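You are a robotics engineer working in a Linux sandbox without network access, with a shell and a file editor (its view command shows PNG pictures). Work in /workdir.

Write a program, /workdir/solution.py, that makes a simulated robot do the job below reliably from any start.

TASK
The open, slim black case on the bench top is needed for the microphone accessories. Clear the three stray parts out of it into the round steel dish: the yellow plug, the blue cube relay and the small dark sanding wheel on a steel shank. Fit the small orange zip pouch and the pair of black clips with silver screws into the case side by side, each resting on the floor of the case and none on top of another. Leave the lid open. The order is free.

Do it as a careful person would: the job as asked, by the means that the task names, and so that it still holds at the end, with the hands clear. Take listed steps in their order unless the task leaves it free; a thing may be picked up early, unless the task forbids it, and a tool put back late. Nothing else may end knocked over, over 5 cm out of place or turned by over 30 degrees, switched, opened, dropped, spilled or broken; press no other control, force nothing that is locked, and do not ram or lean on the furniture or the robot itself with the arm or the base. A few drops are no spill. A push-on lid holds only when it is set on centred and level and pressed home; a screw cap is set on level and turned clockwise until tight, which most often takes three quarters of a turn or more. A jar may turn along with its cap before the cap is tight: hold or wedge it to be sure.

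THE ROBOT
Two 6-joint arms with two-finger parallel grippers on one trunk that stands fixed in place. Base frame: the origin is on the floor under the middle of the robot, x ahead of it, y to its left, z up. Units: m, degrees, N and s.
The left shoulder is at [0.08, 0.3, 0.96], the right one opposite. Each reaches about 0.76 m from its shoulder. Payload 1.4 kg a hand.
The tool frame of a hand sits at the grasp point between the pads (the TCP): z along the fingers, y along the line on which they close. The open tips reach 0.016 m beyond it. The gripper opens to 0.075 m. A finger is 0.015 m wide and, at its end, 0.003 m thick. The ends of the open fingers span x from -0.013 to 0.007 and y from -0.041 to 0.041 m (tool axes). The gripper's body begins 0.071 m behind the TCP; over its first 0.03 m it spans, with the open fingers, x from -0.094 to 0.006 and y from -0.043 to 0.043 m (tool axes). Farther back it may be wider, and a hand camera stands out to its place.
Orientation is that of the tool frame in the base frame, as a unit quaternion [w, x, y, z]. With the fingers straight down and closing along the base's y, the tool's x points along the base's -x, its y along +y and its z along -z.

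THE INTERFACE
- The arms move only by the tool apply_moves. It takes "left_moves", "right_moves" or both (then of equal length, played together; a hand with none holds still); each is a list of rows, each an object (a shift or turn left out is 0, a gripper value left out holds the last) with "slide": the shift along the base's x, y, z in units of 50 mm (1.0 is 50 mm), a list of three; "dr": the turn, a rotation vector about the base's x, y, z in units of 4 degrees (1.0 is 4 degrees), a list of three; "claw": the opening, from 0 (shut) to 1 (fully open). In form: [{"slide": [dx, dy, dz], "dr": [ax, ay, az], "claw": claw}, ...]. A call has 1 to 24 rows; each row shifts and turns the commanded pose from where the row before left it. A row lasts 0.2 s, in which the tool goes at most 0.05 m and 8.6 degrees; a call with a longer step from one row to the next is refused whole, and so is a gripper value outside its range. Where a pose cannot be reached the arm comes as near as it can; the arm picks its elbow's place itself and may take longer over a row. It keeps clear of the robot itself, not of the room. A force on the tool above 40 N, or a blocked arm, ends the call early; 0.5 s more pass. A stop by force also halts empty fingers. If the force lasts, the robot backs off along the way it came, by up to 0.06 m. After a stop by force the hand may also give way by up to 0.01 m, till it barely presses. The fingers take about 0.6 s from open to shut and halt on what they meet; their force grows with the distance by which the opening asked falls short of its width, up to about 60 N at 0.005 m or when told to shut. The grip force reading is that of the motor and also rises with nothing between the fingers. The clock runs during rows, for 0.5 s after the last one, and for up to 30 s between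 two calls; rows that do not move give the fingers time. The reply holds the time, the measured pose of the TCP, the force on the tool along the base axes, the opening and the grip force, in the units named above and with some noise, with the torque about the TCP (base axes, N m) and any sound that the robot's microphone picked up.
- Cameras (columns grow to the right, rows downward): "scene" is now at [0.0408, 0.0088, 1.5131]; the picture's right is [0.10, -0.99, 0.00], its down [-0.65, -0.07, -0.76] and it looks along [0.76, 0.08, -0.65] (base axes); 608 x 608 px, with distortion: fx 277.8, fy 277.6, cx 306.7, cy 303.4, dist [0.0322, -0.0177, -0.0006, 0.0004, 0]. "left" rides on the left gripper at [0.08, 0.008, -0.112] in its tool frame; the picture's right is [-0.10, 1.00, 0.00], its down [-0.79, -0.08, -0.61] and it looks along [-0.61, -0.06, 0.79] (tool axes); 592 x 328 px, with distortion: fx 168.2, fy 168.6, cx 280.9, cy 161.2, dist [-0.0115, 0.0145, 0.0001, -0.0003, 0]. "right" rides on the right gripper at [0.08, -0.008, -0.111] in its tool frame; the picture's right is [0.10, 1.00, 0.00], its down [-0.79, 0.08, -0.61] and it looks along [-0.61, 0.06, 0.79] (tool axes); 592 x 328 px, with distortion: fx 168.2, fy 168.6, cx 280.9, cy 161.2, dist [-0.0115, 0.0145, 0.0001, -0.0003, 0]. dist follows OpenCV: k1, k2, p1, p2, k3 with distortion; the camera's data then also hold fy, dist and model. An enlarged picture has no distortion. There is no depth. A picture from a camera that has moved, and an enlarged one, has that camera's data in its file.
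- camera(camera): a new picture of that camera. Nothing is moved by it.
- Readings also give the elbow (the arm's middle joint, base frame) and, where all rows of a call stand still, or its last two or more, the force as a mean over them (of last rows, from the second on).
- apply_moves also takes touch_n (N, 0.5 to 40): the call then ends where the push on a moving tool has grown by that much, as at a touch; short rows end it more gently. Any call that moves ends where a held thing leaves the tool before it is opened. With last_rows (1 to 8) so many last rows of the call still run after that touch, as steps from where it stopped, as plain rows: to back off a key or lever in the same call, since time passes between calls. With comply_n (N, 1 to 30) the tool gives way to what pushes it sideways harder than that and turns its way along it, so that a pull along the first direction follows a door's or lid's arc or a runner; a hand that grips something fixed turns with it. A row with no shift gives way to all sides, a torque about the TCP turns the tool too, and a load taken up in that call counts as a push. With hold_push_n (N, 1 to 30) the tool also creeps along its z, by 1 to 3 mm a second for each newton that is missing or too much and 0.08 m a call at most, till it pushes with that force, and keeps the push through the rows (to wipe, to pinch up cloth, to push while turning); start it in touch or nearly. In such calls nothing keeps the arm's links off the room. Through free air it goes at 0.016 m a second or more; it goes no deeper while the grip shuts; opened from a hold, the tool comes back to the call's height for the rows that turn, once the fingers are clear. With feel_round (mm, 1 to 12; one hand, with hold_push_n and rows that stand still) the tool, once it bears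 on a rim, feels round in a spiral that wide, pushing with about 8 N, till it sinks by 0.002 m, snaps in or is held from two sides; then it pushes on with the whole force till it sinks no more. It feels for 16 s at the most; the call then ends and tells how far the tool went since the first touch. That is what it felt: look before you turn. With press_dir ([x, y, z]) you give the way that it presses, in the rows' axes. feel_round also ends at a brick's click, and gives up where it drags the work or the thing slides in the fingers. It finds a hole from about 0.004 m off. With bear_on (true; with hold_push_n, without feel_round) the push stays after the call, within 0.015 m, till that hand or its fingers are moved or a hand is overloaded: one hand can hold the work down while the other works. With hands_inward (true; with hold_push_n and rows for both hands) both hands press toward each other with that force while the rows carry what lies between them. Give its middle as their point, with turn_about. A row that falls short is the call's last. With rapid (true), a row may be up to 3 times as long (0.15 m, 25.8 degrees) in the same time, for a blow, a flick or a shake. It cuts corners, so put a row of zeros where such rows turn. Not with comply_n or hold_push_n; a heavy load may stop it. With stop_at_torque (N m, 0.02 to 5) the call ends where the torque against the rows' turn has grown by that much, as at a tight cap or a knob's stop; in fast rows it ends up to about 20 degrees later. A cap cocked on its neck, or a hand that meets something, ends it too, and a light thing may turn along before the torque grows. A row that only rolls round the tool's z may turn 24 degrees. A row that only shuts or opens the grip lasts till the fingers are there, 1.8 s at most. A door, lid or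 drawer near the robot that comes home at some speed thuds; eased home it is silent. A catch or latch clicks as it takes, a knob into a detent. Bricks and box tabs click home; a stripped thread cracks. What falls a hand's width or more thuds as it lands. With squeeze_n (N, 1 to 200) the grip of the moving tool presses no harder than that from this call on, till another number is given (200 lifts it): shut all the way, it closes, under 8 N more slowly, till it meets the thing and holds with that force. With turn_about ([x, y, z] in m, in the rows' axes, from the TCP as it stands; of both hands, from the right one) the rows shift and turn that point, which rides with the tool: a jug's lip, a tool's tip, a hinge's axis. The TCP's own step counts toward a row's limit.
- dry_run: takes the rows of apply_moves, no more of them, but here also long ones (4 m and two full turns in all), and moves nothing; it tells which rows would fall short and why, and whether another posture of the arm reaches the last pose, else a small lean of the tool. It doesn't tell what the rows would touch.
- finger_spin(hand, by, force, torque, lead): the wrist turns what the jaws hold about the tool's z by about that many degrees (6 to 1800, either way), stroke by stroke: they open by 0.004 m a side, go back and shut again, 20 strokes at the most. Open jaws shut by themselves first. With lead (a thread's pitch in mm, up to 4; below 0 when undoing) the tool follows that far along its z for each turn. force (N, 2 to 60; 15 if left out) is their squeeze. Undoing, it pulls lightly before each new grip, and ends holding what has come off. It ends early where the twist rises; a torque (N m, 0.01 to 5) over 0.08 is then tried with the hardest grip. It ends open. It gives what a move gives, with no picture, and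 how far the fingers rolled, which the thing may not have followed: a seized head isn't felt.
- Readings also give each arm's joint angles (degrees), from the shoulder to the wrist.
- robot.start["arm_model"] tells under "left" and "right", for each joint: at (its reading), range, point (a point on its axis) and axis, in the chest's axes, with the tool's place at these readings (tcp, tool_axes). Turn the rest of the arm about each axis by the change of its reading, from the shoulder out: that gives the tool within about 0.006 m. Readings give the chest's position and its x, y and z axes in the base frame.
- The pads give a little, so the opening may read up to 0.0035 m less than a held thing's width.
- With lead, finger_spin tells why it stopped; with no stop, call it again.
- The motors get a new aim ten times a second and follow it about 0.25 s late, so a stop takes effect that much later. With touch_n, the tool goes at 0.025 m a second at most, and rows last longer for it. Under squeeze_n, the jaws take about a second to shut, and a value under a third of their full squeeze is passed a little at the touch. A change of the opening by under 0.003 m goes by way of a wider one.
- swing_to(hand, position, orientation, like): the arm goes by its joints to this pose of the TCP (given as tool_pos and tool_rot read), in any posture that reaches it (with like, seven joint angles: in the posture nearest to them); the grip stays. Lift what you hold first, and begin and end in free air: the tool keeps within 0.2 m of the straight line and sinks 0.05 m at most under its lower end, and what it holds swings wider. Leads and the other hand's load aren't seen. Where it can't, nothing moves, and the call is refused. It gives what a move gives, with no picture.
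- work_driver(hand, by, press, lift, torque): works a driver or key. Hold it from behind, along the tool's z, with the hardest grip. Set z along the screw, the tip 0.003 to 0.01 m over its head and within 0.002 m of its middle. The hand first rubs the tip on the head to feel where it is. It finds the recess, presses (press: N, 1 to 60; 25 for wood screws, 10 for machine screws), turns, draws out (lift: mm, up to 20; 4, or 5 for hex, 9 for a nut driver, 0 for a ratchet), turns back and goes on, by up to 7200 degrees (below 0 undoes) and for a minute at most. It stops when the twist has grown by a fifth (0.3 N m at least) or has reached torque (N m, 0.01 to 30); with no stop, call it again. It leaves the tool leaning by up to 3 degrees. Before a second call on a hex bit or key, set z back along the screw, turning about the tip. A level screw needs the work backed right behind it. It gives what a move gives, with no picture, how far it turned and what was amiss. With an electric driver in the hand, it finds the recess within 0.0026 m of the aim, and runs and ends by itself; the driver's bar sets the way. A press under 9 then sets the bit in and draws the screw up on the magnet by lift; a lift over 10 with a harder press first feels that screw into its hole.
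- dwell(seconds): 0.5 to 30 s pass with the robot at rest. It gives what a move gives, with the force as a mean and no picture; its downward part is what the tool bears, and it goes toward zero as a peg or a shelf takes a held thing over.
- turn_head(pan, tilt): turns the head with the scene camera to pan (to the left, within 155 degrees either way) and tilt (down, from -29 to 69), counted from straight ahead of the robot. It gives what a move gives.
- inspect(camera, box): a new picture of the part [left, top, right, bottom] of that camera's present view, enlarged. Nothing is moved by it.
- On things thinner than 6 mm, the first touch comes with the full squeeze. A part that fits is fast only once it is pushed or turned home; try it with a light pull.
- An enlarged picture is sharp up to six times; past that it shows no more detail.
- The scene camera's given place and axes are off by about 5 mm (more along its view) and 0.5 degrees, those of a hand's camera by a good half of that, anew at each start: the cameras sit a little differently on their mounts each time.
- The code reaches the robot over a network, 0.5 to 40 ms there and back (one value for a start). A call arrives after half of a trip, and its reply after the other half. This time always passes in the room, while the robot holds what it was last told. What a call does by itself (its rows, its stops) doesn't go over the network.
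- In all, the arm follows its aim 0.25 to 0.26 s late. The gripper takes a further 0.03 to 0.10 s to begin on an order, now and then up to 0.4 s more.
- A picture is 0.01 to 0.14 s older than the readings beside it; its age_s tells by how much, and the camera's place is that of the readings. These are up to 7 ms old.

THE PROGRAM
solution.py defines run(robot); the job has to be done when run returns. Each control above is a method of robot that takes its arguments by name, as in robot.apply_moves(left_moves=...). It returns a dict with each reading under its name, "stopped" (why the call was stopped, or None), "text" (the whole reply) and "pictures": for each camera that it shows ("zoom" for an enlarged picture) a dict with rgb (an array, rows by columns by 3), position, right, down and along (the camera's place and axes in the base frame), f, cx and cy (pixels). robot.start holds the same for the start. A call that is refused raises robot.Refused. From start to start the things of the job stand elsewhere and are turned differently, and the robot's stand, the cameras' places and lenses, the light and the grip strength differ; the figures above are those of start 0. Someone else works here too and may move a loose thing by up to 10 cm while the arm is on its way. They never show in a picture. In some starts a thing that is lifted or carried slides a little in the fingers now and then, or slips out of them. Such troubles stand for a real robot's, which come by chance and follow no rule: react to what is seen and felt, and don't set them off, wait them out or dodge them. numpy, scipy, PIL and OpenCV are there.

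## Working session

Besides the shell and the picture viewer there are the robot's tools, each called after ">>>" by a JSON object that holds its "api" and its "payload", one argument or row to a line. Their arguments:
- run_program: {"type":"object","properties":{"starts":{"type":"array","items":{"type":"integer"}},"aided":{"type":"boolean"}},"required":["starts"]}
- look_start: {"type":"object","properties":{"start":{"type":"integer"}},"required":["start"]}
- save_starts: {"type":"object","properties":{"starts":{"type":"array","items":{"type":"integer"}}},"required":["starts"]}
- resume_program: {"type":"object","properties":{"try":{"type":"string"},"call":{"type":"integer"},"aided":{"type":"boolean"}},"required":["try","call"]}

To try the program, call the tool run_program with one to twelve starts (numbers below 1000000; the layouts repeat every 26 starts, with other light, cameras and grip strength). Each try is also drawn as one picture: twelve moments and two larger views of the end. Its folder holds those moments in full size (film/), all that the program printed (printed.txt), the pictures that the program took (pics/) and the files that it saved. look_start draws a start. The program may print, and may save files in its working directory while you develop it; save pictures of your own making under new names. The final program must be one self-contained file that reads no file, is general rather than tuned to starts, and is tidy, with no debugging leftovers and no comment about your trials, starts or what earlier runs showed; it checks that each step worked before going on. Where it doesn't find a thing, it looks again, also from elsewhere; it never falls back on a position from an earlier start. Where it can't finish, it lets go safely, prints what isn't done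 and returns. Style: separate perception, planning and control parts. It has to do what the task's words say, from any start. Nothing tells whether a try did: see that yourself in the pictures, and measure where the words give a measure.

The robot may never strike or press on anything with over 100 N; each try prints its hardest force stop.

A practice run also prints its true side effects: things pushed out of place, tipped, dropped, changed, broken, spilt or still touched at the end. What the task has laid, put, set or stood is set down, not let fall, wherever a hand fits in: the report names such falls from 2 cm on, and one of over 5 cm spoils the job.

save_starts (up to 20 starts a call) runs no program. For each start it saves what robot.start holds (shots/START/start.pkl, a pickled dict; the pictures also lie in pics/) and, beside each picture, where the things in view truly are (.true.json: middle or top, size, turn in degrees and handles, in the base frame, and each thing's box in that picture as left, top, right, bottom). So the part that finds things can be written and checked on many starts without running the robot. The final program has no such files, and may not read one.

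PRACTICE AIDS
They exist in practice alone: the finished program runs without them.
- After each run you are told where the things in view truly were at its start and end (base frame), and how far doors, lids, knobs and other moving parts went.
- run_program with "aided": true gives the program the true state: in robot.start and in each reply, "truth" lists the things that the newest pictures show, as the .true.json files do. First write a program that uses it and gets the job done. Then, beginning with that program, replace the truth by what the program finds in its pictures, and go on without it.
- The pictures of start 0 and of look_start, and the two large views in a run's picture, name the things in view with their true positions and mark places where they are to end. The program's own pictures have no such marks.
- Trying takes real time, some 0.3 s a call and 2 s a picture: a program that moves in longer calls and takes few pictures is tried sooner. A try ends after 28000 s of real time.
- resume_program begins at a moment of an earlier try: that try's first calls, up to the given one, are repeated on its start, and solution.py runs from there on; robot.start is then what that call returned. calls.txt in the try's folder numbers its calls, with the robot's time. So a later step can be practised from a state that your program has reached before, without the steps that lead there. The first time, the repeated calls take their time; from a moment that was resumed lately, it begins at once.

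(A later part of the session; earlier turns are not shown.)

```bash
cd /workdir && cat src/75_steps.py src/80_control.py
```

```text
# ======================================================================================
# Planning: what to do next
# ======================================================================================

LID_OPEN = 85  # a lid that stands at less has been knocked


def lies_well(room, thing):
    """Whether the thing is where it has to end; in the case it must rest on nothing but the floor."""
    if thing.support != thing.kind.goal:
        return False
    earlier = replace(room, things=room.things[:room.things.index(thing)]).adding(room.vessel("case"))
    return thing.support == "dish" or earlier.sideways_distance(
        carry(thing.pose, thing.kind.skin)).min() > -0.002


def first_of(options):
    return next(filter(None, options), None)


def paths_of_case(start, end):
    """Ways to slide from one pose to another: straight, or with a turn on the spot in between."""
    if abs(step_between(start, end)[5]) < SLIGHT_TURN:
        yield line_between(start, end)
    front, back = sorted((start[:3, 3], end[:3, 3]), key=lambda position: position[0])
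    for pivot in ((front[0], back[1], 0), front, back):
        stops = start, make_pose(pivot, start[:3, :3]), make_pose(pivot, end[:3, :3]), end
        yield np.concatenate([line_between(a, b) for a, b in itertools.pairwise(stops)
                              if displacement(a, b) > 1e-4])


def fence(kind, poses):
    """Points around a thing on the bench, low down and somewhat higher than it is."""
    rings = [carry(poses, kind.outline) * [1, 1, 0] + height * UP for height in (0.01, 0.04)]
    return np.concatenate(rings, axis=-2)


def gap_to(case, path, thing):
    """For each pose on its path, how near the case comes to the thing."""
    points = carry(inverse(path), fence(thing.kind, thing.pose))
    return body_distance(replace(case, pose=make_pose()), points, 0.0).min(axis=1)


class Planner:
    """Chooses the next transfer. It may go by way of the bench, to change the grip or the hand.
    If the hands cannot work in the case where it stands, it is drawn nearer or turned for a while."""

    EASY = 7.0      # a transfer up to this cost is taken without a search for a better one
    AWKWARD = 9.0   # a grip beyond this cost is a reason to move the case
    DETOUR = 3.0    # the cost of laying a thing on the bench in between
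    MOST_MOVES = 3  # after so many moves a thing makes no more detours
    OVERHANG = 0.03  # so far may an end of the case stand out over the bench's edge

    def __init__(self, movers, room, eye, rng):
        self.movers, self.room, self.eye, self.rng = movers, room, eye, rng

    def next_transfer(self, home):
        """`home` is where the case stood before it was slid, or None."""
        def undone(*kinds):
            return [thing for kind in kinds for thing in room.parts()
                    if thing.kind is kind and not lies_well(room, thing)]

        def options():
            yield self.open_lid()
            if strays or room.missing() or undone(POUCH, CLIP):
                if self.lid_in_the_way(room) or max(self.stray_costs(room), default=0) > self.AWKWARD:
                    yield self.move_case()
                    yield self.push_case_back()
            yield self.best_transfer(strays)
            if any(thing.support == "case" for thing in strays):
                yield self.move_case(at_any_rate=True)
            if not (room.missing() and self.lid_in_the_way(room)):
                yield self.best_transfer(undone(POUCH))
                yield self.best_transfer(undone(CLIP))
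                if undone(POUCH, CLIP):
                    yield self.make_room()
            yield self.best_transfer(fallen_in)
            yield self.slide_home(home)

        room = self.room
        strays = undone(RELAY, WHEEL, PLUG)
        fallen_in = [thing for thing in room.parts() if lies_well(room, thing) and not thing.moves]
        return first_of(options())

    def transfer_to(self, room, thing, places):
        return cheapest(plan_transfer(mover, room, thing, find_grips(mover, room, thing), places,
                                      self.rng) for mover in self.movers)

    def goal_places(self, room, thing):
        return find_places(self.movers, room.without(thing), thing, thing.kind.goal, self.rng)

    def best_transfer(self, things):
        transfers = []
        for thing in things:
            transfers.append(self.transfer_to(self.room, thing, self.goal_places(self.room, thing)))
            if cost_of(transfers[-1]) < self.EASY * (1 + 1.5 * thing.moves):
                return transfers[-1]
        for thing in things:
            transfers.append(self.by_the_bench(thing, self.room))
            if cost_of(transfers[-1]) < self.EASY + self.DETOUR:
                break
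        return cheapest(transfers)

    def bench_places(self, room, thing):
        """Roomy places near the front of the bench."""
        yaws = self.rng.uniform(0, 360, 8000)
        spots = self.rng.uniform([BENCH_EDGE + 0.025, -0.3, 0], [BENCH_EDGE + 0.13, 0.5, 0], (8000, 3))
        poses = make_pose(spots + UP * thing.kind.depth(thing.rest), turn("z", yaws) @ thing.rest)
        fences = fence(thing.kind, poses)
        to_edge = fences[..., 0].min(axis=1) - BENCH_EDGE - (0.02 if thing.kind is WHEEL else 0.0)
        clearance = np.min([room.without(thing).sideways_distance(fences).min(axis=1), to_edge,
                            room.clutter.distance(fences).min(axis=1) - Clutter.OVERHANG], axis=0)
        carried = sum(length(spots - each.position) for each in (thing, room.vessel(thing.kind.goal)))
        costs = short_of(clearance, 0.03, 0.015) + 3 * (carried - carried.min())
        roomy = np.flatnonzero(clearance > 0.017)[:1500]
        return Places("bench", poses[roomy], costs[roomy])

    def by_the_bench(self, thing, later, keep_free=()):
        """A transfer to a place on the bench from which, in the later room, it gets to its goal."""
        if thing.moves >= self.MOST_MOVES:
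            return None
        goals = self.goal_places(later, thing)
        places = self.bench_places(self.room.adding(*keep_free), thing)
        costs = places.costs + self.DETOUR * (1 + 2 * thing.moves) + np.min(
            [onward_costs(mover, later.without(thing), thing, places.poses, goals, self.rng)
             for mover in self.movers], axis=0)
        good = costs < costs.min(initial=np.inf) + 6
        return self.transfer_to(self.room, thing, Places("bench", places.poses[good], costs[good]))

    def make_room(self):
        """Takes a thing out of the case again, as the others cannot be laid beside it."""
        return cheapest(self.by_the_bench(thing, self.room) for thing in self.room.parts("case"))

    def another_release(self, transfer):
        """A new end for a transfer whose thing is in the hand; at worst it is put back."""
        mover = next(mover for mover in self.movers if mover.side == transfer.side)
        thing = transfer.thing
        options = [self.bench_places(self.room, thing)]
        if transfer.laid.support != "bench":
            options.insert(0, self.goal_places(self.room, thing))
        for places in options:
            other = plan_transfer(mover, self.room, thing, [transfer.grip], places, self.rng)
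            if other:
                return other
        return replace(transfer, release=transfer.grip.stop, laid=replace(thing, score=0.0))

    def stray_costs(self, room):
        """For each stray part in the case, the cost of its best grip if it lay there alone."""
        bare = room.without(*room.parts())
        return [min((grip.stop.cost for mover in self.movers
                     for grip in find_grips(mover, bare.adding(thing), thing)), default=30.0)
                for thing in room.parts("case") if thing.kind.goal != "case"]

    def lid_in_the_way(self, room):
        floor = spots_on("case", room.vessel("case"), 0.012) + 0.012 * UP
        return room.in_sight(self.eye, floor).mean() < 0.8

    def clear_paths(self, pose, gap):
        """The paths to a pose on which the case keeps this gap to the dish and to the clutter."""
        def is_clear(path):
            outlines = carry(path, case.kind.outline)
            gaps = np.column_stack([clutter.distance(outlines).min(axis=1), gap_to(case, path, dish)])
            return ((gaps > np.minimum(gaps[0] - 0.004, gap)).all()
                    and (gap == 0 or clutter.known(outlines).all()))

        (case, dish), clutter = map(self.room.vessel, VESSELS), self.room.clutter
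        return list(filter(is_clear, paths_of_case(case.pose, pose)))

    def in_the_way(self, path):
        return [thing for thing in self.room.parts("bench")
                if gap_to(self.room.vessel("case"), path[2:], thing).min() < 0.01]

    def slide_along(self, path):
        room = self.room.without(*self.in_the_way(path))
        return cheapest(plan_slide(mover, room, path) for mover in self.movers)

    def first_step_of(self, slide):
        """The slide itself, or else a transfer of a thing that lies in its way or that would be
        hard to get at afterwards."""
        in_the_way = self.in_the_way(slide.path)
        later = self.room.without(*in_the_way, *self.room.parts("case")).with_case_at(slide.path[-1])
        swept = [replace(slide.thing, pose=pose) for pose in slide.path[::-2]]
        for thing in sorted(self.room.parts("bench"), key=lambda thing: -thing.kind.radius):
            if thing in in_the_way or not thing.moves and 2 * self.EASY < cost_of(
                    self.transfer_to(later, thing, self.goal_places(later, thing))):
                clearing = self.by_the_bench(thing, later, swept)
                if clearing:
                    return clearing
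        return None if in_the_way else slide

    def paths_nearer(self, angle, share):
        """Paths that turn the case by this angle and take it this share of the way to the front."""
        case = self.room.vessel("case")
        for aside in (0, -0.02, 0.02, -0.04, 0.04, -0.06, 0.06, -0.08):
            turned = nudged(case.pose, (0, aside, 0, 0, 0, np.radians(angle)))
            ahead = min(carry(turned, CASE.solids[0].corners)[:, 0].min() + self.OVERHANG,
                        turned[0, 3] - 0.085) - BENCH_EDGE
            pose = shifted(turned, (-share * ahead, 0, 0))
            if displacement(case.pose, pose) > 0.02 and not self.lid_in_the_way(
                    self.room.with_case_at(pose)):
                yield from self.clear_paths(pose, 0.012)[:1]

    def move_case(self, at_any_rate=False):
        """A step toward a pose of the case in which its inside is easier to get at."""
        def hardship(room):
            return sum(cost + 10 * (cost > self.AWKWARD - 2) for cost in self.stray_costs(room))

        def effort(slide):
            return (hardship(self.room.with_case_at(slide.laid.pose)) + slide.cost / 2
                    + 25 * displacement(case.pose, slide.laid.pose)
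                    + self.DETOUR * len(self.in_the_way(slide.path)))

        case, hidden = self.room.vessel("case"), self.lid_in_the_way(self.room)
        if case.moves >= self.MOST_MOVES:
            return None
        moves = (combinations((-90, -75, -60, 75, 90, 105), (1, 0.7)) if hidden
                 else combinations([0], (1, 0.8, 0.6, 0.35)))
        slides = [self.slide_along(path) for move in moves
                  for path in itertools.islice(self.paths_nearer(*move), 3)]
        options = sorted(((effort(slide), slide) for slide in slides if slide), key=lambda each: each[0])
        now = np.inf if hidden or at_any_rate else hardship(self.room)
        note("   nearer", round(now, 1), len(options), [(round(o[0], 1), (o[1].laid.position[:2] * 1e3).round(), heading(o[1].laid.pose).round()) for o in options[:4]])  #dev
        return first_of(self.first_step_of(slide) for cost, slide in options[:5] if cost < now)

    def push_case_back(self):
        """Frees things that lie too close in front of the lid to be taken."""
        case = self.room.vessel("case")
        if case.moves or not self.lid_in_the_way(self.room):
            return None
        shifts = combinations((0.05, 0.03), (0, -0.02, 0.02), [0])
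        return first_of(self.slide_along(path) for shift in shifts
                        for path in self.clear_paths(shifted(case.pose, shift), 0.006)[:1])

    def open_lid(self):
        case = self.room.vessel("case")
        if case.kind.lid_angle >= LID_OPEN or case.moves >= 3 * self.MOST_MOVES:
            return None
        return cheapest(plan_opening(mover, self.room) for mover in self.movers)

    def slide_home(self, home):
        def slides(gap):
            for x, y, angle in combinations((-0.004, -0.014), (0, -0.012, 0.012), (0, -12, 12)):
                pose = nudged(home, (x, y, 0, 0, 0, np.radians(angle)))
                paths = self.clear_paths(pose, gap) if displacement(pose, home) < 0.6 * away else []
                slide = paths and self.slide_along(paths[0])
                if slide:
                    slide.release.cost += displacement(pose, home) / 0.01
                    yield slide

        case = self.room.vessel("case")
        away = 0.0 if home is None else displacement(case.pose, home)
        if away < 0.03 or case.moves >= 2 * self.MOST_MOVES:
            return None
        best = (cheapest(slides(gap)) for gap in (0.012, 0.006, 0.0))
        return first_of(self.first_step_of(slide) for slide in best if slide)


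# ======================================================================================
# Control
# ======================================================================================

ROWS_A_CALL = 24
ROW_UNITS = np.repeat([0.05, np.radians(4.0)], 3)
STILL = {"slide": [0.0] * 3, "dr": [0.0] * 3}


class Setback(Exception):
    """A step has not worked; the job goes on with a new look at the bench."""


class Head:
    """The scene camera, which looks at the bench from one fixed pose."""

    def __init__(self, robot):
        self.robot = robot
        robot.turn_head(pan=3, tilt=48)
        self.lens = View(robot.start["pictures"]["scene"])
        self.lift = 0.0  # so much higher over the bench does it stand than it is said to

    def look(self, arms=()):
        """An enlarged view of the bench, in which these arms count as hiding what they cover."""
        tiles = []
        for left in (-0.66, -0.07):
            box = np.array([[left, -0.34], [left + 0.6, 0.26]]) * self.lens.focal + self.lens.centre
            reply = self.robot.inspect(camera="scene", box=box.ravel().astype(int).tolist())
            tiles.append(View(reply["pictures"]["zoom"]))
        view = tiles[0]
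        view.join(tiles[1])
        view.pose = shifted(view.pose, self.lift * UP)
        view.hidden = ((view.on_level(view.all_rays)[..., 0] < BENCH_EDGE)
                       | view.cover(*[piece for arm in arms for piece in arm.bulk()]))
        keep("head", np.packbits(view.hidden))  #dev
        return view


class Arm:
    """One arm with its gripper and camera. It is told true poses and makes up for its errors."""

    def __init__(self, robot, side):
        self.robot, self.side, self.reply = robot, side, robot.start
        self.command = read_pose(robot.start, side)
        self.given_mount = inverse(self.command) @ View(robot.start["pictures"][side]).pose
        self.mount = self.given_mount
        self.errors = ArmErrors(side)
        self.squeezing = False
        self.mirror = np.array([1, 1, 1, 1, 1, 1] if side == "left" else [-1, 1, 1, 1, -1, -1])

    @property
    def pose(self):
        return self.errors.truth(read_pose(self.reply, self.side))

    @property
    def aim(self):
        return self.errors.truth(self.command)

    @property
    def opening(self):
        return self.reply[self.side + "_opening"]

    @property
    def mover(self):
        return Mover(self.side, self.errors.stand(), self.opening)

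    def posture(self, joints):
        """The pose at these angles of the left arm, or at their mirror image for the right."""
        return self.mover.poses(self.mirror * np.array(joints, float))

    def play(self, rows, **options):
        """Runs rows and keeps track of the commanded pose, from which the next rows will count."""
        try:
            self.reply = self.robot.apply_moves(**{self.side + "_moves": rows}, **options)
        except self.robot.Refused as refusal:
            raise Setback(f"a move of the {self.side} arm was refused") from refusal
        read = read_pose(self.reply, self.side)
        short = re.search(r"out of reach.*?row (\d+).*short by ([\d.]+) m and ([\d.]+) deg",
                          self.reply["text"])
        done, metres, degrees = map(float, short.groups()) if short else (len(rows), 0.0, 0.0)
        for row in rows[:int(done)]:
            self.command = nudged(self.command, ROW_UNITS * (row["slide"] + row["dr"]))
        lag = step_between(self.command, read).reshape(2, 3)
        lost = np.minimum([metres, np.radians(degrees)] / (length(lag) + 1e-9), 1.0)
        if short or self.reply["stopped"] or (length(lag) > [0.02, 0.08]).any(): note("STOP", length(lag) * [1e3, 57], self.reply["stopped"], short and short.group(0)[-60:])  #dev
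        self.command = nudged(self.command, (lost[:, None] * lag).ravel())
        if self.reply["stopped"]:
            self.command = read
        if self.reply["stopped"] or done < len(rows) or metres > 0.01:
            raise Setback(f"the {self.side} arm stopped short")

    def check_command(self):
        """At rest in free air, the arm has to be near its command; if not, the count has gone astray."""
        read = read_pose(self.reply, self.side)
        if (length(step_between(self.command, read).reshape(2, 3)) > [0.009, np.radians(2.0)]).any():
            note("RESYNC", step_between(self.command, read) * np.repeat([1e3, 57], 3))  #dev
            self.command = read

    def send(self, commands):
        """Runs through these poses, which are given as the arm would read them."""
        rows = []
        for before, command in itertools.pairwise([self.command, *commands]):
            slide, spin = (step_between(before, command) / ROW_UNITS).reshape(2, 3)
            count = int(max(length(slide) / 0.95, length(spin) / 2.1)) + 1
            rows += [{"slide": (slide / count).tolist(), "dr": (spin / count).tolist()}] * count
        for first in range(0, len(rows), ROWS_A_CALL):
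            self.play(rows[first:first + ROWS_A_CALL])

    def follow(self, way, stride=2):
        self.send([self.errors.reading(pose) for pose in way[::-stride][::-1]])

    def move_straight(self, pose, pace=0.008):
        self.follow(line_between(self.pose, pose, pace)[1:], stride=1)

    def settle(self, pose, aside=0.0012, height=0.0015):
        """Shifts the command until the soft arm is this near to the pose, or bears on something.
        Returns how far from the pose it has come to rest."""
        aim = self.errors.reading(pose)
        for _ in range(5):
            miss = pose[:3, 3] - self.pose[:3, 3]
            off_level = np.abs(miss[2] - 0.0005) > height
            bent = length(step_between(self.command, read_pose(self.reply, self.side))[3:])
            if bent > np.radians(1.7) or (length(miss[:2]) < aside and not off_level):
                break
            lead = self.command[:3, 3] - aim[:3, 3] + miss * [0.9, 0.9, 0.6 * off_level]
            self.send([shifted(aim, np.clip(lead, [-0.008, -0.008, -0.011], [0.008, 0.008, 0.013]))])
        note("   settle", _, "miss", (pose - self.pose)[:3, 3] * 1e3, "lead", (self.command - aim)[:3, 3] * 1e3, "bent", np.degrees(bent).round(1), "elbow", arm_joints(self.side, aim)[2].round())  #dev
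        return length(pose[:3, 3] - self.pose[:3, 3])

    def drag(self, way):
        """Follows a way slowly, overshoots by as much as the load holds the arm back, and eases off."""
        self.follow(np.concatenate([line_between(*pair, 0.006)[1:]
                                    for pair in itertools.pairwise(way)]), stride=1)
        aim, lead = self.command, np.zeros(3)
        for _ in range(3):
            miss = (way[-1] - self.pose)[:3, 3] * [1, 1, 0]
            if length(miss) < 0.004:
                break
            lead = np.clip(lead + 0.8 * miss, -0.025, 0.025)
            self.send(line_between(self.command, shifted(aim, lead), 0.004))
        self.send([shifted(aim, (self.pose - way[-1])[:3, 3] * [1, 1, 0])])

    def open_to(self, width):
        self.play([dict(STILL, claw=float(min(width / FULL_OPENING, 1.0)))])
        self.squeezing = False

    def shut(self, squeeze):
        self.squeezing = True
        for _ in range(2):
            with suppress(Setback):
                return self.play([dict(STILL, claw=0.0)], squeeze_n=squeeze)

    def holds(self, width):
        note("   opening", round(self.opening * 1e3, 1), "of", width * 1e3, self.reply[self.side + "_grasp_force"])  #dev
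        return max(width - 0.011, 0.003) < self.opening < width + 0.006

    def measure_mount(self):
        """By what step the camera sits off its given pose, as one look at the fingers tells."""
        x, y = View(self.robot.start["pictures"][self.side]).centre.astype(int).tolist()
        reply = self.robot.inspect(camera=self.side, box=[x - 70, y - 50, x + 70, y + 28])
        view = View(reply["pictures"]["zoom"])
        view.pose = self.given_mount
        return find_fingers([view], self.opening)

    def look(self, pattern, load=()):
        """A view from the hand at its true pose. Each look teaches the arm more of its errors."""
        view = View(self.robot.camera(camera=self.side)["pictures"][self.side])
        read = view.pose @ inverse(self.given_mount)
        reach = 34 if len(self.errors.postures) < 3 else 12
        fix = pattern.locate(view, self.errors.truth(read), self.mount, reach)
        note("   fix", None if fix is None else (step_between(self.errors.truth(read), fix[0])[:3] * 1e3, np.sqrt(np.diag(fix[1]))[:3] * 1e3))  #dev
        if fix:
            self.errors.learn(read, *fix)
        tool = self.errors.truth(read)
        view.pose = tool @ self.mount
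        view.hidden = grown(view.cover(*[carry(tool, piece)
                                         for piece in [*hand_pieces(self.opening), *load]]), 3)
        keep("hand", view.pose, np.packbits(view.hidden))  #dev
        return view

    def look_closer(self, view, points):
        """An enlarged view of the part of a view that shows these points."""
        pixels = view.project(points)
        box = np.clip([pixels.min(axis=0) - 35, pixels.max(axis=0) + 35], 0, view.size[::-1])
        reply = self.robot.inspect(camera=self.side, box=box.ravel().astype(int).tolist())
        closer = View(reply["pictures"]["zoom"])
        closer.pose = view.pose
        closer.hidden = view.sample(~view.hidden, carry(view.pose, closer.all_rays)) < 0.99
        keep("hand", closer.pose, np.packbits(closer.hidden))  #dev
        return closer

    def bulk(self):
        """Convex pieces that hold the whole arm, with room to spare."""
        mover, cube = self.mover, combinations(*[(-1, 1)] * 3)
        joints = carry(mover.stand, arm_chain(self.side, mover.joints(self.pose))[1])
        hand = [*hand_pieces(self.opening), block((0.22, 0.07, 0.07), (0.012, 0, -0.122))]
        return [(points[:, None] + spare * cube).reshape(-1, 3) for points, spare in
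                [(joints[k:k + 2], 0.055) for k in range(4)]
                + [(carry(self.pose, piece), 0.012) for piece in hand]]
```

```bash
cd /workdir && cat n.sh dev/hook.py | head -120; grep -n "PLAN" runs/0*/notes.txt | grep -i "wheel" | grep "w44" | cut -c1-230
```

```text
#!/bin/bash
# n.sh RUN [pattern]
grep -v "settle\|fix\|opening\|clear\|SCENE MISSING\|nearer" /workdir/runs/$1/notes.txt | grep "${2:-.}" | sed 's/MISSING [a-z]* /?/g' | cut -c1-${3:-200}


# ---- development hooks
import pickle, time, traceback
PREV = []; LOG = []; LINES = []; T0 = [0.0]; TRUTH = [None]
np.set_printoptions(suppress=True, precision=1, linewidth=250)
def note(*a): LINES.append(f"[{sum(e[0] != 'keep' for e in LOG) - 1}] " + " ".join(str(x) for x in a).replace("array", "").replace("np.float64", "").replace("np.float32", ""))
def plain(x): return (x.kind.name, x.pose.copy(), x.support, x.score) if isinstance(x, Thing) else x
def keep(*a): LOG.append(("keep", [plain(x) for x in a], None))
def desc(t):
    f = lambda P: f"b{np.degrees(np.arcsin(P[2,1])):.0f} t{np.degrees(np.arccos(min(1,-P[2,2]))):.0f}"
    return f"{t.thing.kind.name[-5:]}>{t.laid.support}({t.laid.position[0]*1e3:.0f},{t.laid.position[1]*1e3:.0f}) {t.side[0]} {t.grip.stop.cost:.1f}+{t.release.cost:.1f} [{f(t.grip.stop.pose)} w{t.grip.hold.width*1e3:.0f}|{f(t.release.pose)}]"
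def report(scene):
    keep("scene", *scene.things)
    now = [f"{t.kind.name[-5:].strip()}:{t.support[0]}({t.position[0]*1e3:.0f},{t.position[1]*1e3:.0f},{heading(t.pose):.0f}{'' if t.pose[2,2] > .9 else 'U'}){t.score:.2f}" for t in scene.things]
    new = [x for x in now if x not in PREV] + ["MISSING " + k.name for k in scene.missing()]; PREV[:] = now
    if new: note("SCENE", *new)
class Logged:
    def __init__(s, r): s._r = r; s.start = r.start; s.Refused = r.Refused; LOG.append(("start", {}, r.start))
    def __getattr__(s, n):
        def f(**k):
            r = getattr(s._r, n)(**k); LOG.append((n, k, r))
            for key in r:
                if "sound" in key or "hear" in key: note("   SOUND", key, r[key])
            return r
        return f
_run = run
def run(robot):
    LOG.clear(); LINES.clear(); t = time.process_time()
    try: _run(Logged(robot))
    except Exception: note(traceback.format_exc()); print("CRASH", traceback.format_exc()[-600:])
    finally:
        note("cpu", round(time.process_time() - t))
        open("notes.txt", "w").write("\n".join(LINES) + "\n"); pickle.dump(LOG, open("log.pkl", "wb"))
def _setback(self, *a): Exception.__init__(self, *a); note("SETBACK", *a)
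Setback.__init__ = _setback
runs/011_start7/notes.txt:32:[73] PLAN wheel>dish(553,-181) l 4.0+4.0 [b0 t45 w44|b4 t55]
runs/012_start35/notes.txt:36:[91] PLAN wheel>bench(567,-32) l 4.1+4.6 [b-5 t40 w44|b-0 t40]
runs/013_start16/notes.txt:75:[134] PLAN wheel>dish(558,-67) l 4.4+4.1 [b-5 t35 w44|b-6 t41]
runs/013_start22/notes.txt:33:[72] PLAN wheel>dish(544,-4) l 3.3+1.4 [b0 t35 w44|b-0 t37]
runs/013_start3/notes.txt:28:[68] PLAN wheel>dish(540,-32) l 4.1+1.4 [b-5 t30 w44|b3 t32]
runs/013_start3/notes.txt:268:[505] PLAN wheel>dish(516,10) l 20.2+2.4 [b20 t21 w44|b4 t7]
runs/013_start3/notes.txt:283:[539] PLAN wheel>dish(525,34) r 3.5+2.3 [b0 t35 w44|b-4 t31]
```

```bash
cd /workdir && cat dev/common.py dev/plan1.py dev/par.sh dev/chk.py dev/ed.py
```

```text
import glob,pickle,sys,time,os
_src=''.join(open(f).read() for f in sorted(glob.glob('/workdir/src/*.py')))+open('/workdir/dev/hook.py').read()
open('/workdir/dev/_all.py','w').write(_src)
exec(compile(_src,'/workdir/dev/_all.py','exec'))
np.set_printoptions(suppress=True,linewidth=220,precision=2)
NAMES={'flap wheel':WHEEL,'steel parts dish':DISH,'relay':RELAY,'power connector':PLUG,'zip pouch':POUCH,'microphone case':CASE,'microphone clip':CLIP}
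def truth_things(tr):
    o=[]
    for t in tr:
        k=NAMES.get(t['name'])
        if k is None or 'centre' not in t or t['centre'][2]<0.8 or (k is POUCH and t['size'][0]>0.15): continue
        p=np.array(t['centre'])-BENCH_ORIGIN
        if k in(CASE,DISH): p[2]=0
        o.append(Thing(k,make_pose(p,turn('z',t['yaw']))))
    return o
def load5(s):
    L=pickle.load(open(f'/workdir/runs/005_start{s}/log.pkl','rb'))
    Zs=[r for n,k,r in L if n=='inspect' and k['camera']=='scene']
    v=View(Zs[0]['pictures']['zoom']);v.join(View(Zs[1]['pictures']['zoom']))
    tr=L[0][2]['truth']
    return L,v,truth_things(tr)
S5=[3,5,10,11,12,13,15,20,21,22,24,25]
def show(v,things,scale=1,g=.55,box=None):
    x0,y0,x1,y1=box or (0,0,v.size[1],v.size[0])
    M=np.array([[scale,0,-x0*scale],[0,scale,-y0*scale]],float)
    im=cv2.warpAffine((255*(v.rgb[...,::-1]/255.)**g).astype(np.uint8),M,(int((x1-x0)*scale),int((y1-y0)*scale)),flags=cv2.INTER_CUBIC)
    for t in things:
        for c in [s.corners for s in t.kind.solids]+t.kind.extras:
            h=cv2.convexHull(((v.project(carry(t.pose,c))-[x0,y0])*scale*16).astype(np.int32));cv2.polylines(im,[h],True,(0,255,0),1,cv2.LINE_AA,4)
    return im
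def grid(ims,cols):
    h=max(i.shape[0] for i in ims);w=max(i.shape[1] for i in ims)
    ims=[np.pad(i,((0,h-i.shape[0]),(0,w-i.shape[1]),(0,0))) for i in ims];ims+=[ims[0]*0]*(-len(ims)%cols)
    return np.vstack([np.hstack(ims[i:i+cols]) for i in range(0,len(ims),cols)])
sys.path.insert(0,'/workdir/dev')
from lay import layout
class FakeClutter:
    def __init__(s,dy): s.dy=dy
    def known(s,P): return np.ones(P.shape[:-1],bool) if s.c is None else local(s.c,P)[...,1]<.128
    def distance(s,P):
        Q=P;P=P*[1,1,0]-[0,s.dy,0]
        return slab_distance(np.minimum(np.minimum(box_distance(P,(.718,.56,0),(.132,.195,1)),box_distance(P,(.86,-.115,0),(.11,.135,1))),box_distance(P,(.565,.56,0),(.021,.1,1))),Q[...,2]-np.interp(Q[...,0],*Clutter.HEIGHTS))
def ideal(s):
    Lo=layout(s%26);T=truth_things(Lo);S=Scene()
    c=[t for t in T if t.kind is CASE][0];S.things=[c,[t for t in T if t.kind is DISH][0]]
    S.things+=[Thing(k,c.pose@make_pose((x,-.025,.014+z)),'case') for k,x,z in((RELAY,.01,.013),(WHEEL,.077,.011),(PLUG,-.045,.007))]+sorted([t for t in T if t.kind in(POUCH,CLIP)],key=lambda t:t.kind is CLIP)
    S.clutter=FakeClutter([t['centre'][1] for t in Lo if t['name']=='borescope case right catch'][0]-.488);S.clutter.c=c.pose.copy() if abs(heading(c.pose))<45 else None;return S

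KINDS={k.name:k for k in NAMES.values()}|{'black case':CASE,'steel dish':DISH}
def unplain(x): return Thing(KINDS[x[0]],x[1],x[2],x[3])
def loadlog(run): return pickle.load(open(sorted(glob.glob(f'/workdir/runs/{run}/log.pkl' if '_' in run else f'/workdir/runs/*_start{run}/log.pkl'))[-1],'rb'))
def replay(run):
    """yields (call index, what, views, things, truth)"""
    L=loadlog(run);i=-1;zs=[];scene=[];vs=[];truth=None
    for n,k,r in L:
        if n!='keep':
            i+=1
            if n=='inspect' and k['camera']=='scene': zs.append(r['pictures']['zoom'])
            elif n=='inspect': pic=r['pictures']['zoom']
            elif n=='camera': pic=r['pictures'][k['camera']]
        elif k[0] in('head','hand'):
            if k[0]=='head': v=View(zs[-2]);v.join(View(zs[-1]))
            else: v=View(pic);v.pose=k[1]
            v.hidden=np.unpackbits(k[-1])[:v.size[0]*v.size[1]].reshape(v.size)>0;vs=vs[-1:]+[v];yield i,k[0],vs,scene
        elif k[0]=='scene': scene=[unplain(x) for x in k[1:]];yield i,'scene',vs,scene
        elif k[0]=='check':
            sc=[unplain(x) for x in k[2:]]
            for t in sc: t.target=k[1] is not None and np.allclose(t.pose,k[1][1])
            yield i,'check',vs,sc
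def label(im,t): cv2.putText(im,str(t),(4,16),0,.55,(0,255,255),1,cv2.LINE_AA);return im
def real(s):
    """first head view of run 005 with ideal strays"""
    L,v,T=load5(s);v.hidden=v.on_level(v.all_rays)[...,0]<BENCH_EDGE
    _,v.pose,_,_,th,P=pickle.load(open(f'/workdir/dev/sc/sc{s}.pkl','rb'));S=Scene([unplain(x) for x in th]);c=S.things[0]
    S.clutter.learn(v,S.things)
    if S.missing(): S.things+=[Thing(k,c.pose@make_pose((x,-.025,.014+z)),'case') for k,x,z in((RELAY,.01,.013),(WHEEL,.077,.011),(PLUG,-.045,.007))]
    return S
EYE=np.array([.05,0,.67])
from common import *
rng=np.random.default_rng(0)
for s in map(int,sys.argv[1:]):
    S=real(s) if s in S5 else ideal(s);t0=time.time();o='';home=None;LINES.clear();c=S.things[0];o=f'{c.position[:2]} {heading(c.pose):.0f}'
    for _ in range(18):
        t=Planner([Mover(k,make_pose()) for k in FEET],Room(S.things,S.clutter),EYE,rng).next_transfer(home)
        if t is None: break
        o+=' | '+(desc(t) if t.cost>(10 if t.laid.support=="bench" else 7) or not t.thing.kind.goal else f'{t.thing.kind.name[-5:]}>{t.laid.support[0]} {t.side[0]}{t.cost:.0f}')
        if not t.thing.kind.goal:
            home=t.thing.pose if home is None else home;S.move(t.thing,t.laid);o+=f' h{heading(c.pose):.0f}'
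        else: S.things.remove(t.thing);S.things.append(t.laid)
    R=Room(S.things,S.clutter)
    pickle.dump(([plain(t) for t in S.things],home),open(f'sc/fin{s}.pkl','wb'))
    print(s,f'{time.time()-t0:.0f}s','UNDONE',[t.kind.name for t in S.parts() if not lies_well(R,t)],o,LINES[:1],flush=True)
#!/bin/bash
# par.sh script args... : one process per arg, two at a time
export OMP_NUM_THREADS=1 OPENBLAS_NUM_THREADS=1; s=$1; shift; cd /workdir/dev
printf "%s\n" "$@" | xargs -P2 -n1 timeout 560 python3 $s
from common import *
ims=[]
for a in sys.argv[1:]:
    run,calls=a.split(':');calls=list(map(int,calls.split(',')))
    D={}
    for i,w,vs,sc in replay(run):
        if i in calls:
            D[i]=[]
            for v in (vs if w=='check' else vs[-1:]):
                v.rgb=v.rgb.copy();v.rgb[v.hidden&~grown(v.hidden,-1)]=(255,0,255)
                D[i].append(label(show(v,sc,.9,box=(30,80,1000,500)) if v.size[1]>1000 else show(v,sc,min(873/v.size[1],378/v.size[0])),f'{run} {i}'))
    ims+=sum(D.values(),[])
cv2.imwrite('/workdir/v/a.png',grid(ims,2))
def sub(p,old,new):
    p='/workdir/src/'+p;s=open(p).read();assert s.count(old)==1,(p,old,s.count(old));open(p,'w').write(s.replace(old,new))
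def cut(p,a,b,new):
    p='/workdir/src/'+p;s=open(p).read();i=s.index(a);j=s.index(b,i) if b else len(s);open(p,'w').write(s[:i]+new+s[j:])
```

```bash
cd /workdir && for a in "011_start7 32" "012_start35 36" "013_start16 75" "013_start22 33" "013_start3 28" "013_start3 268" "013_start3 283"; do set -- $a; echo == $1; sed -n "$2,+8p" runs/$1/notes.txt | cut -c1-150; done; grep -n "PLAN wheel" runs/01[123]*/notes.txt | cut -c1-150
```

```text
== 011_start7
[73] PLAN wheel>dish(553,-181) l 4.0+4.0 [b0 t45 w44|b4 t55]
[77]    settle 1 miss [-1.2 -0.3 -6.5] lead [ 1.4 -3.3  0. ] bent 0.8 elbow 30.0
[78]    fix (([-0.1,  1.7,  0.4]), ([0.5, 0.5, 0.6]))
[86]    settle 4 miss [ 0.2  0.1 -1.2] lead [  0.   -2.4 -11. ] bent 1.1 elbow 36.0
[87]    opening 44.3 of 44.0 28.0
[88]    opening 44.3 of 44.0 28.9
[90]    settle 1 miss [-1.6  0.5 -2.5] lead [ 0.8 -5.3 -0. ] bent 0.5 elbow 28.0
[91]    fix (([-8.5,  4.6,  7.1]), ([3.1, 2.4, 3. ]))
[96]    settle 2 miss [-2.4  1.7 -0.9] lead [ 0.4 -4.  -2. ] bent 0.7 elbow 25.0
== 012_start35
[91] PLAN wheel>bench(567,-32) l 4.1+4.6 [b-5 t40 w44|b-0 t40]
[95]    settle 1 miss [-0.1  1.  -5.1] lead [ 1.4 -6.1  0. ] bent 0.6 elbow 48.0
[96]    fix (([ 1.3,  2. , -0.5]), ([0.2, 0.2, 0.1]))
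[104]    settle 4 miss [-1.1 -0.1  3.8] lead [-4.3 -1.  -8.5] bent 1.5 elbow 35.0
[105]    opening 48.1 of 44.0 28.8
[106]    opening 48.1 of 44.0 28.8
[108]    settle 1 miss [-1.  -0.  -2.6] lead [ 0.6 -5.2 -0. ] bent 0.4 elbow 38.0
[109]    fix (([-0.1, -0.7, -1. ]), ([0.2, 0.1, 0.1]))
[113]    settle 1 miss [ 1.2 -0.8 -0.2] lead [ 2.5 -1.9 -1.1] bent 0.7 elbow 37.0
== 013_start16
[134] PLAN wheel>dish(558,-67) l 4.4+4.1 [b-5 t35 w44|b-6 t41]
[138]    settle 1 miss [ 0.9 -0.8 -5.4] lead [-0.  -3.4 -0. ] bent 0.7 elbow 46.0
[139]    fix (([0.9, 2.1, 0. ]), ([0.4, 0.2, 0.2]))
[147]    settle 4 miss [-1.5 -0.1  0.1] lead [-2.6 -1.7 -8.1] bent 1.1 elbow 38.0
[148]    opening 48.2 of 44.0 30.6
[149]    opening 48.2 of 44.0 31.3
[151] DROP sanding wheel [623.  101.8  29. ]
[152]    opening 69.8 of 44.0 0.0
[157] SCENE wheel:c(674,141,-38)0.41
== 013_start22
[72] PLAN wheel>dish(544,-4) l 3.3+1.4 [b0 t35 w44|b-0 t37]
[75]    settle 1 miss [ 0.5 -0.7 -5. ] lead [-0.4 -3.7  0. ] bent 0.8 elbow 49.0
[76]    fix (([ 0.4,  0.7, -0.6]), ([0.5, 0.3, 0.3]))
[84]    settle 4 miss [ 0.5 -0.5  6.5] lead [-4.4 -5.2 -3.6] bent 0.8 elbow 41.0
[85]    opening 19.3 of 44.0 30.0
[85] SETBACK the fingers have missed the sanding wheel
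[90]    clear sanding wheel 0.03 0.37 case [  0.9 -16. ]
[90] SCENE wheel:c(647,159,164)0.37
[90] PLAN wheel>dish(556,14) l 2.9+1.1 [b0 t35 w22|b9 t37]
== 013_start3
[68] PLAN wheel>dish(540,-32) l 4.1+1.4 [b-5 t30 w44|b3 t32]
[71]    settle 1 miss [-0.1 -0.8 -1.7] lead [ 0.7 -2.8  0. ] bent 0.5 elbow 40.0
[72]    fix (([ 0.3,  0.1, -0.1]), ([0.3, 0.2, 0.2]))
[80]    settle 4 miss [ 2.5 -0.4  3.7] lead [-0.6 -4.5  3.4] bent 0.4 elbow 35.0
[81]    opening 0.0 of 44.0 26.2
[81] SETBACK the fingers have missed the sanding wheel
[86]    clear sanding wheel 0.03 0.27 case [49.8 -9.3]
[86] SCENE wheel:c(625,172,-94)0.00
[88] LOOK 1.0 [602.4  79.  174.2]
== 013_start3
[505] PLAN wheel>dish(516,10) l 20.2+2.4 [b20 t21 w44|b4 t7]
[509]    settle 1 miss [ 0.7  0.8 -1.2] lead [ 5.1 -1.7  0. ] bent 0.8 elbow 30.0
[510]    fix (([-1.1, -0.1, -0.3]), ([0.4, 0.3, 0.7]))
[518]    settle 4 miss [-0.8  0.5 -4.6] lead [6.4 1.7 1.5] bent 0.7 elbow 40.0
[519]    opening 0.0 of 44.0 38.8
[519] SETBACK the fingers have missed the sanding wheel
[525]    clear blue relay 0.73 0.55 dish [-1.5 -9.4]
[525]    clear sanding wheel 0.38 0.3 dish [13.9 -9.9]
[525]    clear yellow plug 0.69 0.52 dish [-0.2  1.7]
== 013_start3
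[539] PLAN wheel>dish(525,34) r 3.5+2.3 [b0 t35 w44|b-4 t31]
[542]    settle 1 miss [-0.2 -0.5 -4.4] lead [-1.4  4.9  0. ] bent 0.4 elbow 28.0
[543]    fix (([-0.5, -4.6, -1.7]), ([0.8, 0.7, 0.9]))
[551]    settle 4 miss [0.6 0.  2.4] lead [-2.9  2.8  1.9] bent 0.2 elbow 38.0
[552]    opening 47.9 of 44.0 27.9
[553]    opening 47.9 of 44.0 27.9
[555]    settle 1 miss [0.3 0.7 4.4] lead [-1.   3.3  0. ] bent 0.7 elbow 31.0
[556]    fix (([-0.5,  0.4, -0.4]), ([0.8, 0.9, 1.2]))
[561]    settle 2 miss [-1.1  0.1  1.5] lead [-1.7  2.5 -6.6] bent 0.6 elbow 33.0
runs/011_start13/notes.txt:58:[123] PLAN wheel>dish(598,-34) l 1.0+4.9 [b0 t40 w22|b4 t44]
runs/011_start15/notes.txt:97:[189] PLAN wheel>bench(531,50) l 0.7+5.8 [b0 t35 w22|b-0 t35]
runs/011_start15/notes.txt:109:[219] PLAN wheel>dish(633,-130) r 0.5+2.3 [b0 t30 w22|b7 t34]
runs/011_start7/notes.txt:32:[73] PLAN wheel>dish(553,-181) l 4.0+4.0 [b0 t45 w44|b4 t55]
runs/012_start31/notes.txt:100:[221] PLAN wheel>dish(583,-199) r 5.9+7.8 [b5 t50 w22|b-21 t48]
runs/012_start35/notes.txt:36:[91] PLAN wheel>bench(567,-32) l 4.1+4.6 [b-5 t40 w44|b-0 t40]
runs/012_start35/notes.txt:48:[119] PLAN wheel>dish(629,-186) r 0.3+1.1 [b0 t25 w22|b-15 t29]
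runs/012_start41/notes.txt:115:[249] PLAN wheel>bench(524,-127) l 2.6+5.8 [b-5 t45 w22|b1 t45]
runs/012_start41/notes.txt:127:[279] PLAN wheel>dish(639,-139) r 0.6+2.1 [b0 t30 w22|b6 t32]
runs/012_start50/notes.txt:99:[222] PLAN wheel>bench(575,-49) l 1.0+6.5 [b0 t40 w22|b-11 t42]
runs/012_start50/notes.txt:111:[250] PLAN wheel>dish(584,-181) r 0.7+1.4 [b0 t35 w22|b8 t34]
runs/013_start16/notes.txt:75:[134] PLAN wheel>dish(558,-67) l 4.4+4.1 [b-5 t35 w44|b-6 t41]
runs/013_start16/notes.txt:84:[157] PLAN wheel>dish(579,-106) l 1.4+2.1 [b0 t45 w22|b-13 t52]
runs/013_start22/notes.txt:33:[72] PLAN wheel>dish(544,-4) l 3.3+1.4 [b0 t35 w44|b-0 t37]
runs/013_start22/notes.txt:41:[90] PLAN wheel>dish(556,14) l 2.9+1.1 [b0 t35 w22|b9 t37]
runs/013_start22/notes.txt:48:[99] PLAN wheel>dish(556,14) l 2.9+1.4 [b0 t35 w22|b8 t30]
runs/013_start22/notes.txt:59:[120] PLAN wheel>dish(523,14) l 1.1+1.9 [b0 t20 w22|b-10 t26]
runs/013_start3/notes.txt:28:[68] PLAN wheel>dish(540,-32) l 4.1+1.4 [b-5 t30 w44|b3 t32]
runs/013_start3/notes.txt:40:[90] PLAN wheel>dish(525,-29) l 1.9+2.0 [b-5 t40 w22|b-9 t40]
runs/013_start3/notes.txt:47:[98] PLAN wheel>dish(519,-35) l 2.9+1.3 [b-5 t40 w22|b0 t39]
runs/013_start3/notes.txt:268:[505] PLAN wheel>dish(516,10) l 20.2+2.4 [b20 t21 w44|b4 t7]
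runs/013_start3/notes.txt:283:[539] PLAN wheel>dish(525,34) r 3.5+2.3 [b0 t35 w44|b-4 t31]
```

```bash
cd /workdir && cat src/25_arm.py src/50_locate.py
```

```text
# ======================================================================================
# The shape of an arm
# ======================================================================================

FEET = {"left": np.array([0.06, 0.3, 0.12]), "right": np.array([0.06, -0.3, 0.12])}
LINKS = (0.02, 0.264, 0.2523, 0.074)
WRIST_TO_TCP = np.array([0.044, 0.0, 0.1664])
JOINT_LOW = np.array([-80.0, 2.0, 26.0, -65.0, -80.0, -114.0])
JOINT_HIGH = np.array([80.0, 150.0, 140.0, 93.0, 80.0, 114.0])
LINK_RADIUS = 0.05
FULL_OPENING = 0.075
TIP = 0.016
FINGER_BACK = 0.007
FINGER = np.array([  # along the tool's z: the slanted edge's x and the thickness
    (0.016, -0.007, 0.003), (0.008, -0.013, 0.004), (0.0, -0.019, 0.0055),
    (-0.01, -0.028, 0.008), (-0.02, -0.038, 0.011), (-0.03, -0.048, 0.0145),
    (-0.045, -0.067, 0.02), (-0.06, -0.094, 0.025)])
FINGER_OUTLINE = np.array([  # a fingertip as the hand's camera sees it
    (7, 11, -20), (7, 7.2, -10), (7, 5.5, 0), (7, 2.6, 16), (7, 0, 16), (-4.2, 0, 16),
    (-17.8, 0, 0)]) / 1000


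def arm_chain(side, joints):
    """The tool's pose, and a point on each joint's axis with that axis, at these angles."""
    swing, raise_, elbow, nod, wave, roll = np.moveaxis(joints, -1, 0)
    plane = turn("z", swing)
    points = [np.broadcast_to(FEET[side], plane.shape[:-1])]
    for size, slope in zip(LINKS, (0 * swing, raise_, raise_ - elbow, raise_ - elbow - nod)):
        link = plane @ turn("y", -slope)
        points.append(points[-1] + size * link[..., 0])
    tool = link @ turn("z", -wave) @ turn("y", 90) @ turn("z", roll)
    axes = [plane[..., 2], -plane[..., 1], plane[..., 1], plane[..., 1], -link[..., 2],
            tool[..., 2]]
    return (make_pose(points[-1] + tool @ WRIST_TO_TCP, tool),
            np.stack(points + points[-1:], axis=-2), np.stack(axes, axis=-2))


def arm_joints(side, poses):
    """The joint angles for these tool poses; out of reach, the elbow comes out straight."""
    foot, upper, fore, neck = LINKS
    x, y, z = np.moveaxis(poses[..., :3, 3] - poses[..., :3, :3] @ WRIST_TO_TCP - FEET[side], -1, 0)
    swing = np.arctan2(y, x)
    tool = turn("z", -np.degrees(swing)) @ poses[..., :3, :3]
    slope = np.arctan2(tool[..., 0, 2], -tool[..., 2, 2]) - np.pi / 2
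    out, up = np.hypot(x, y) - foot - neck * np.cos(slope), z - neck * np.sin(slope)
    elbow = np.arccos(np.clip((out**2 + up**2 - upper**2 - fore**2) / (2 * upper * fore), -1, 1))
    raise_ = np.arctan2(up, out) + np.arctan2(fore * np.sin(elbow), upper + fore * np.cos(elbow))
    wave = np.arcsin(np.clip(-tool[..., 1, 2], -1, 1))
    roll = np.arctan2(tool[..., 1, 0], tool[..., 1, 1])
    return np.degrees(np.stack([swing, raise_, elbow, raise_ - elbow - slope, wave, roll], axis=-1))


@cache
def finger_points(opening):
    """Points on the outer faces of both fingers and on the edges of their pads."""
    points = []
    for z in (0.016, 0.009, 0.002, -0.006, -0.014, -0.022, -0.031, -0.04, -0.05, -0.06):
        slant, thickness = (np.interp(-z, -FINGER[:, 0], FINGER[:, k]) for k in (1, 2))
        across = np.linspace(slant, FINGER_BACK, int((FINGER_BACK - slant) / 0.022) + 2)
        points += [(x, thickness, z) for x in across]
        points += [(x, 0.0, z) for x in (slant, FINGER_BACK) if z > 0.01 or -0.035 < z < -0.02]
    points = np.array(points) + [0, opening / 2, 0]
    return np.vstack([points, points * [1, -1, 1]])


@cache
def hand_balls(opening):
    """Centres, in the tool's frame, and radii of balls that hold the hand and room around it."""
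    fingers = finger_points(opening)
    parts = [(fingers, np.clip(-0.15 * fingers[:, 2] - 0.002, 0.0, 1.0)),
             (combinations(np.linspace(-0.09, 0.002, 5), (-0.04, 0, 0.04), (-0.075, -0.097)), 0.014),
             (combinations([-0.044], [0], (-0.11, -0.14, -0.17)), 0.04),
             (combinations((0.01, 0.035, 0.06), [0], [-0.122]), 0.02),
             (combinations([0.088], [0], [-0.122]), 0.034)]
    return (np.vstack([centres for centres, _ in parts]),
            np.concatenate([np.broadcast_to(radii, len(centres)) for centres, radii in parts]))


def hand_pieces(opening):
    """Convex pieces, in the tool's frame, that make up the fingers and the gripper's body."""
    fingers = finger_points(opening)
    return [fingers[(side * fingers[:, 1] > 0) & (np.abs(fingers[:, 2] - z) < 0.021)]
            for side in (-1, 1) for z in (-0.003, -0.041)
            ] + [block((0.104, 0.15, 0.13), (-0.044, 0, -0.124))]


def link_balls(side, joints):
    """Centres of balls that hold the forearm and the motors of the wrist."""
    _, points, axes = arm_chain(side, joints)
    elbow, neck, wrist, motor = (*np.moveaxis(points[..., 2:5, :], -2, 0), -axes[..., 4, :])
    return np.stack([neck + part * (elbow - neck) for part in (0.0, 0.25, 0.5, 0.75)]
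                    + [wrist + 0.07 * motor, (neck + wrist) / 2 + 0.04 * motor], axis=-2)


def read_pose(reply, side):
    rotation = Rotation.from_quat(np.roll(reply[side + "_tool_rot"], -1)).as_matrix()
    return make_pose(np.array(reply[side + "_tool_pos"]) - BENCH_ORIGIN, rotation)


# ======================================================================================
# Perception: where a hand truly is
# ======================================================================================

def grain(light, mask):
    """The fine pattern of a surface, without its shading."""
    pattern = masked_blur(light, mask, 0.7) - masked_blur(light, mask, 5.0)
    return (np.clip(pattern, -0.15, 0.15) * mask).astype(np.float32)


def peak_offset(before, at, after):
    return 0.5 * (before - after) / (before - 2 * at + after - 1e-9)


class BenchPattern:
    """The mottled bench top as the head sees it. It ties the hand cameras to the head's."""

    PATCH = 14

    def __init__(self, view, hidden):
        self.view = view
        self.bare = view.bare_bench & ~hidden
        self.light = masked_blur(view.colour[2], self.bare, 1.0)

    def matches(self, view, pose, reach):
        """Points of the bench and the pixels, within reach of the expected, that show them."""
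        points = view.on_level(view.all_rays, pose=pose)
        steep = pose[2, 3] > 0.22 * length(points - pose[:3, 3])
        known = steep & (self.view.sample(self.bare, points) > 0.9)
        expected = grain(self.view.sample(self.light, points), known)
        seen = np.pad(grain(view.colour[2], view.bare_bench), reach)
        half, found = self.PATCH, []
        for y, x in itertools.product(*(range(half, size - half, 10) for size in view.size)):
            patch = np.s_[y - half:y + half + 1, x - half:x + half + 1]
            if not known[y, x] or known[patch].mean() < 0.7:
                continue
            around = seen[y - half:y + half + 1 + 2 * reach, x - half:x + half + 1 + 2 * reach]
            likeness = cv2.matchTemplate(around, expected[patch], cv2.TM_CCORR_NORMED)
            _, best, _, (i, j) = cv2.minMaxLoc(likeness)
            if best > 0.55 and 0 < min(i, j) and max(i, j) < 2 * reach:
                found.append([*points[y, x], x + i - reach + peak_offset(*likeness[j, i - 1:i + 2]),
                              y + j - reach + peak_offset(*likeness[j - 1:j + 2, i])])
        return np.hsplit(np.reshape(found, (-1, 5)), [3])

    def locate(self, view, tool, mount, reach):
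        """The true pose of the tool that took this view and its covariance, or None."""
        step = np.zeros(6)
        for reach, tolerances in ((reach, (8, 3, 1.5)), (7, (1.5, 0.7)), (3, (0.5,))):
            points, pixels = self.matches(view, nudged(tool, step) @ mount, reach)
            if len(points) < 15:
                return None

            def misfit(x):
                off = view.project(points, nudged(tool, x) @ mount) - pixels
                return np.concatenate([off.ravel(), x[:3] / 0.05, x[3:] / 0.3])

            for tolerance in tolerances:
                fit = least_squares(misfit, step, loss="cauchy", f_scale=tolerance,
                                    x_scale=[0.01] * 3 + [0.05] * 3, ftol=1e-4)
                step = fit.x
        agree = length(fit.fun[:-6].reshape(-1, 2)) < 1.0
        if agree.sum() < 15 or agree.mean() < 0.6:
            return None
        return nudged(tool, step), np.linalg.inv(fit.jac.T @ fit.jac)


def find_fingers(views, opening):
    """By what step a hand's camera sits off its given pose, judged by the fingertips in
    enlarged views whose poses are given in the tool's frame."""
    view, tips, pixels = views[0], [], []
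    for side in (-1, 1):
        points, facing = trace(view, (FINGER_OUTLINE + [0, opening / 2, 0]) * [1, side, 1], 60)
        outline = view.project(points)

        def score(shifts, sigma):
            return sum(v.edge_fit(outline + shifts[:, None], facing, sigma).mean(1) for v in views)

        shifts = combinations(range(-50, 51, 2), range(-50, 51, 2))
        shift, _ = climb(lambda s: score(s, 1.4), shifts[score(shifts, 1.4).argmax()], (0.25, 0.25))
        tips.append(points.mean(axis=0))
        pixels.append(view.project(tips[-1]) + shift)

    def misfit(step):
        off = view.project(np.array(tips), nudged(view.pose, step)) - pixels
        return np.concatenate([off.ravel() / 0.5, step[:3] / 0.003, step[3:] / 0.005])

    return least_squares(misfit, np.zeros(6), x_scale=0.003).x


class ArmErrors:
    """Learns from camera fixes how the true pose of a tool differs from the pose read."""

    MIDDLE = np.array([0.55, 0.1, 0.0])
    SHIFT, TILT = 0.009, 0.6                                  # of the whole arm, about MIDDLE
    JOINT_OFFSETS = np.array([0.4, 0.3, 0.5, 2.3, 2.0, 2.3])  # expected sizes, in degrees
    JOINT_SAG = np.array([0.0, 1.2, 1.0, 4.0, 13.0, 0.0])     # degrees a metre of lever
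    NEARBY = np.array([20.0, 20.0, 30.0, 30.0, 40.0, 60.0])   # postures that err alike

    def __init__(self, side):
        self.side, self.postures, self.effects, self.errors, self.doubts = side, [], [], [], []

    def causes(self, read):
        """The posture, and the step of the tool that each cause of error would give in it."""
        joints = arm_joints(self.side, read)
        _, points, axes = arm_chain(self.side, joints)
        tcp = read[:3, 3]

        def turning(about, through):
            return np.radians(np.hstack([np.cross(about, tcp - through), about]))

        def shifting(by):
            return np.hstack([by, np.zeros_like(by)])

        levers = np.cross(axes, (tcp + points[-1]) / 2 - points)[:, 2]
        return joints, np.vstack([
            shifting(self.SHIFT * np.eye(3)), self.TILT * turning(np.eye(3), self.MIDDLE),
            shifting(0.01 * (tcp - self.MIDDLE)[None]), shifting(0.002 * read[:3, :3].T),
            0.25 * turning(read[:3, :3].T, points[-1]),
            self.JOINT_OFFSETS[:, None] * turning(axes, points),
            (self.JOINT_SAG * levers)[:, None] * turning(axes, points)]).T

    def kinship(self, joints, effect):
        """The covariance of the error in one posture with the errors of all fixes."""
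        near = np.exp(-0.5 * length((np.array(self.postures) - joints) / self.NEARBY) ** 2)
        unexplained = np.diag([0.0012] * 3 + [0.004] * 3) ** 2
        return effect @ np.vstack(self.effects).T + np.kron(near, unexplained)

    def learn(self, read, true, doubt):
        joints, effect = self.causes(read)
        self.postures.append(joints)
        self.effects.append(effect)
        self.errors.append(step_between(read, true))
        self.doubts.append(2 * doubt + np.diag([0.0005] * 3 + [0.002] * 3) ** 2)
        gram = np.vstack([self.kinship(*fix) for fix in zip(self.postures, self.effects)])
        self.weights = np.linalg.solve(gram + block_diag(*self.doubts), np.ravel(self.errors))

    def stand(self):
        """The pose that takes the arm as it is read to where it truly stands."""
        if not self.errors:
            return make_pose()
        causes = np.vstack(self.effects).T @ self.weights
        middle = make_pose(self.MIDDLE)
        step = np.concatenate([self.SHIFT * causes[:3], np.radians(self.TILT * causes[3:6])])
        return nudged(middle, step) @ inverse(middle)

    def error(self, read):
        return self.kinship(*self.causes(read)) @ self.weights if self.errors else np.zeros(6)

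    def truth(self, read):
        return nudged(read, self.error(read))

    def reading(self, true):
        read = true
        for _ in range(3):
            read = nudged(true, -self.error(read))
        return read
```

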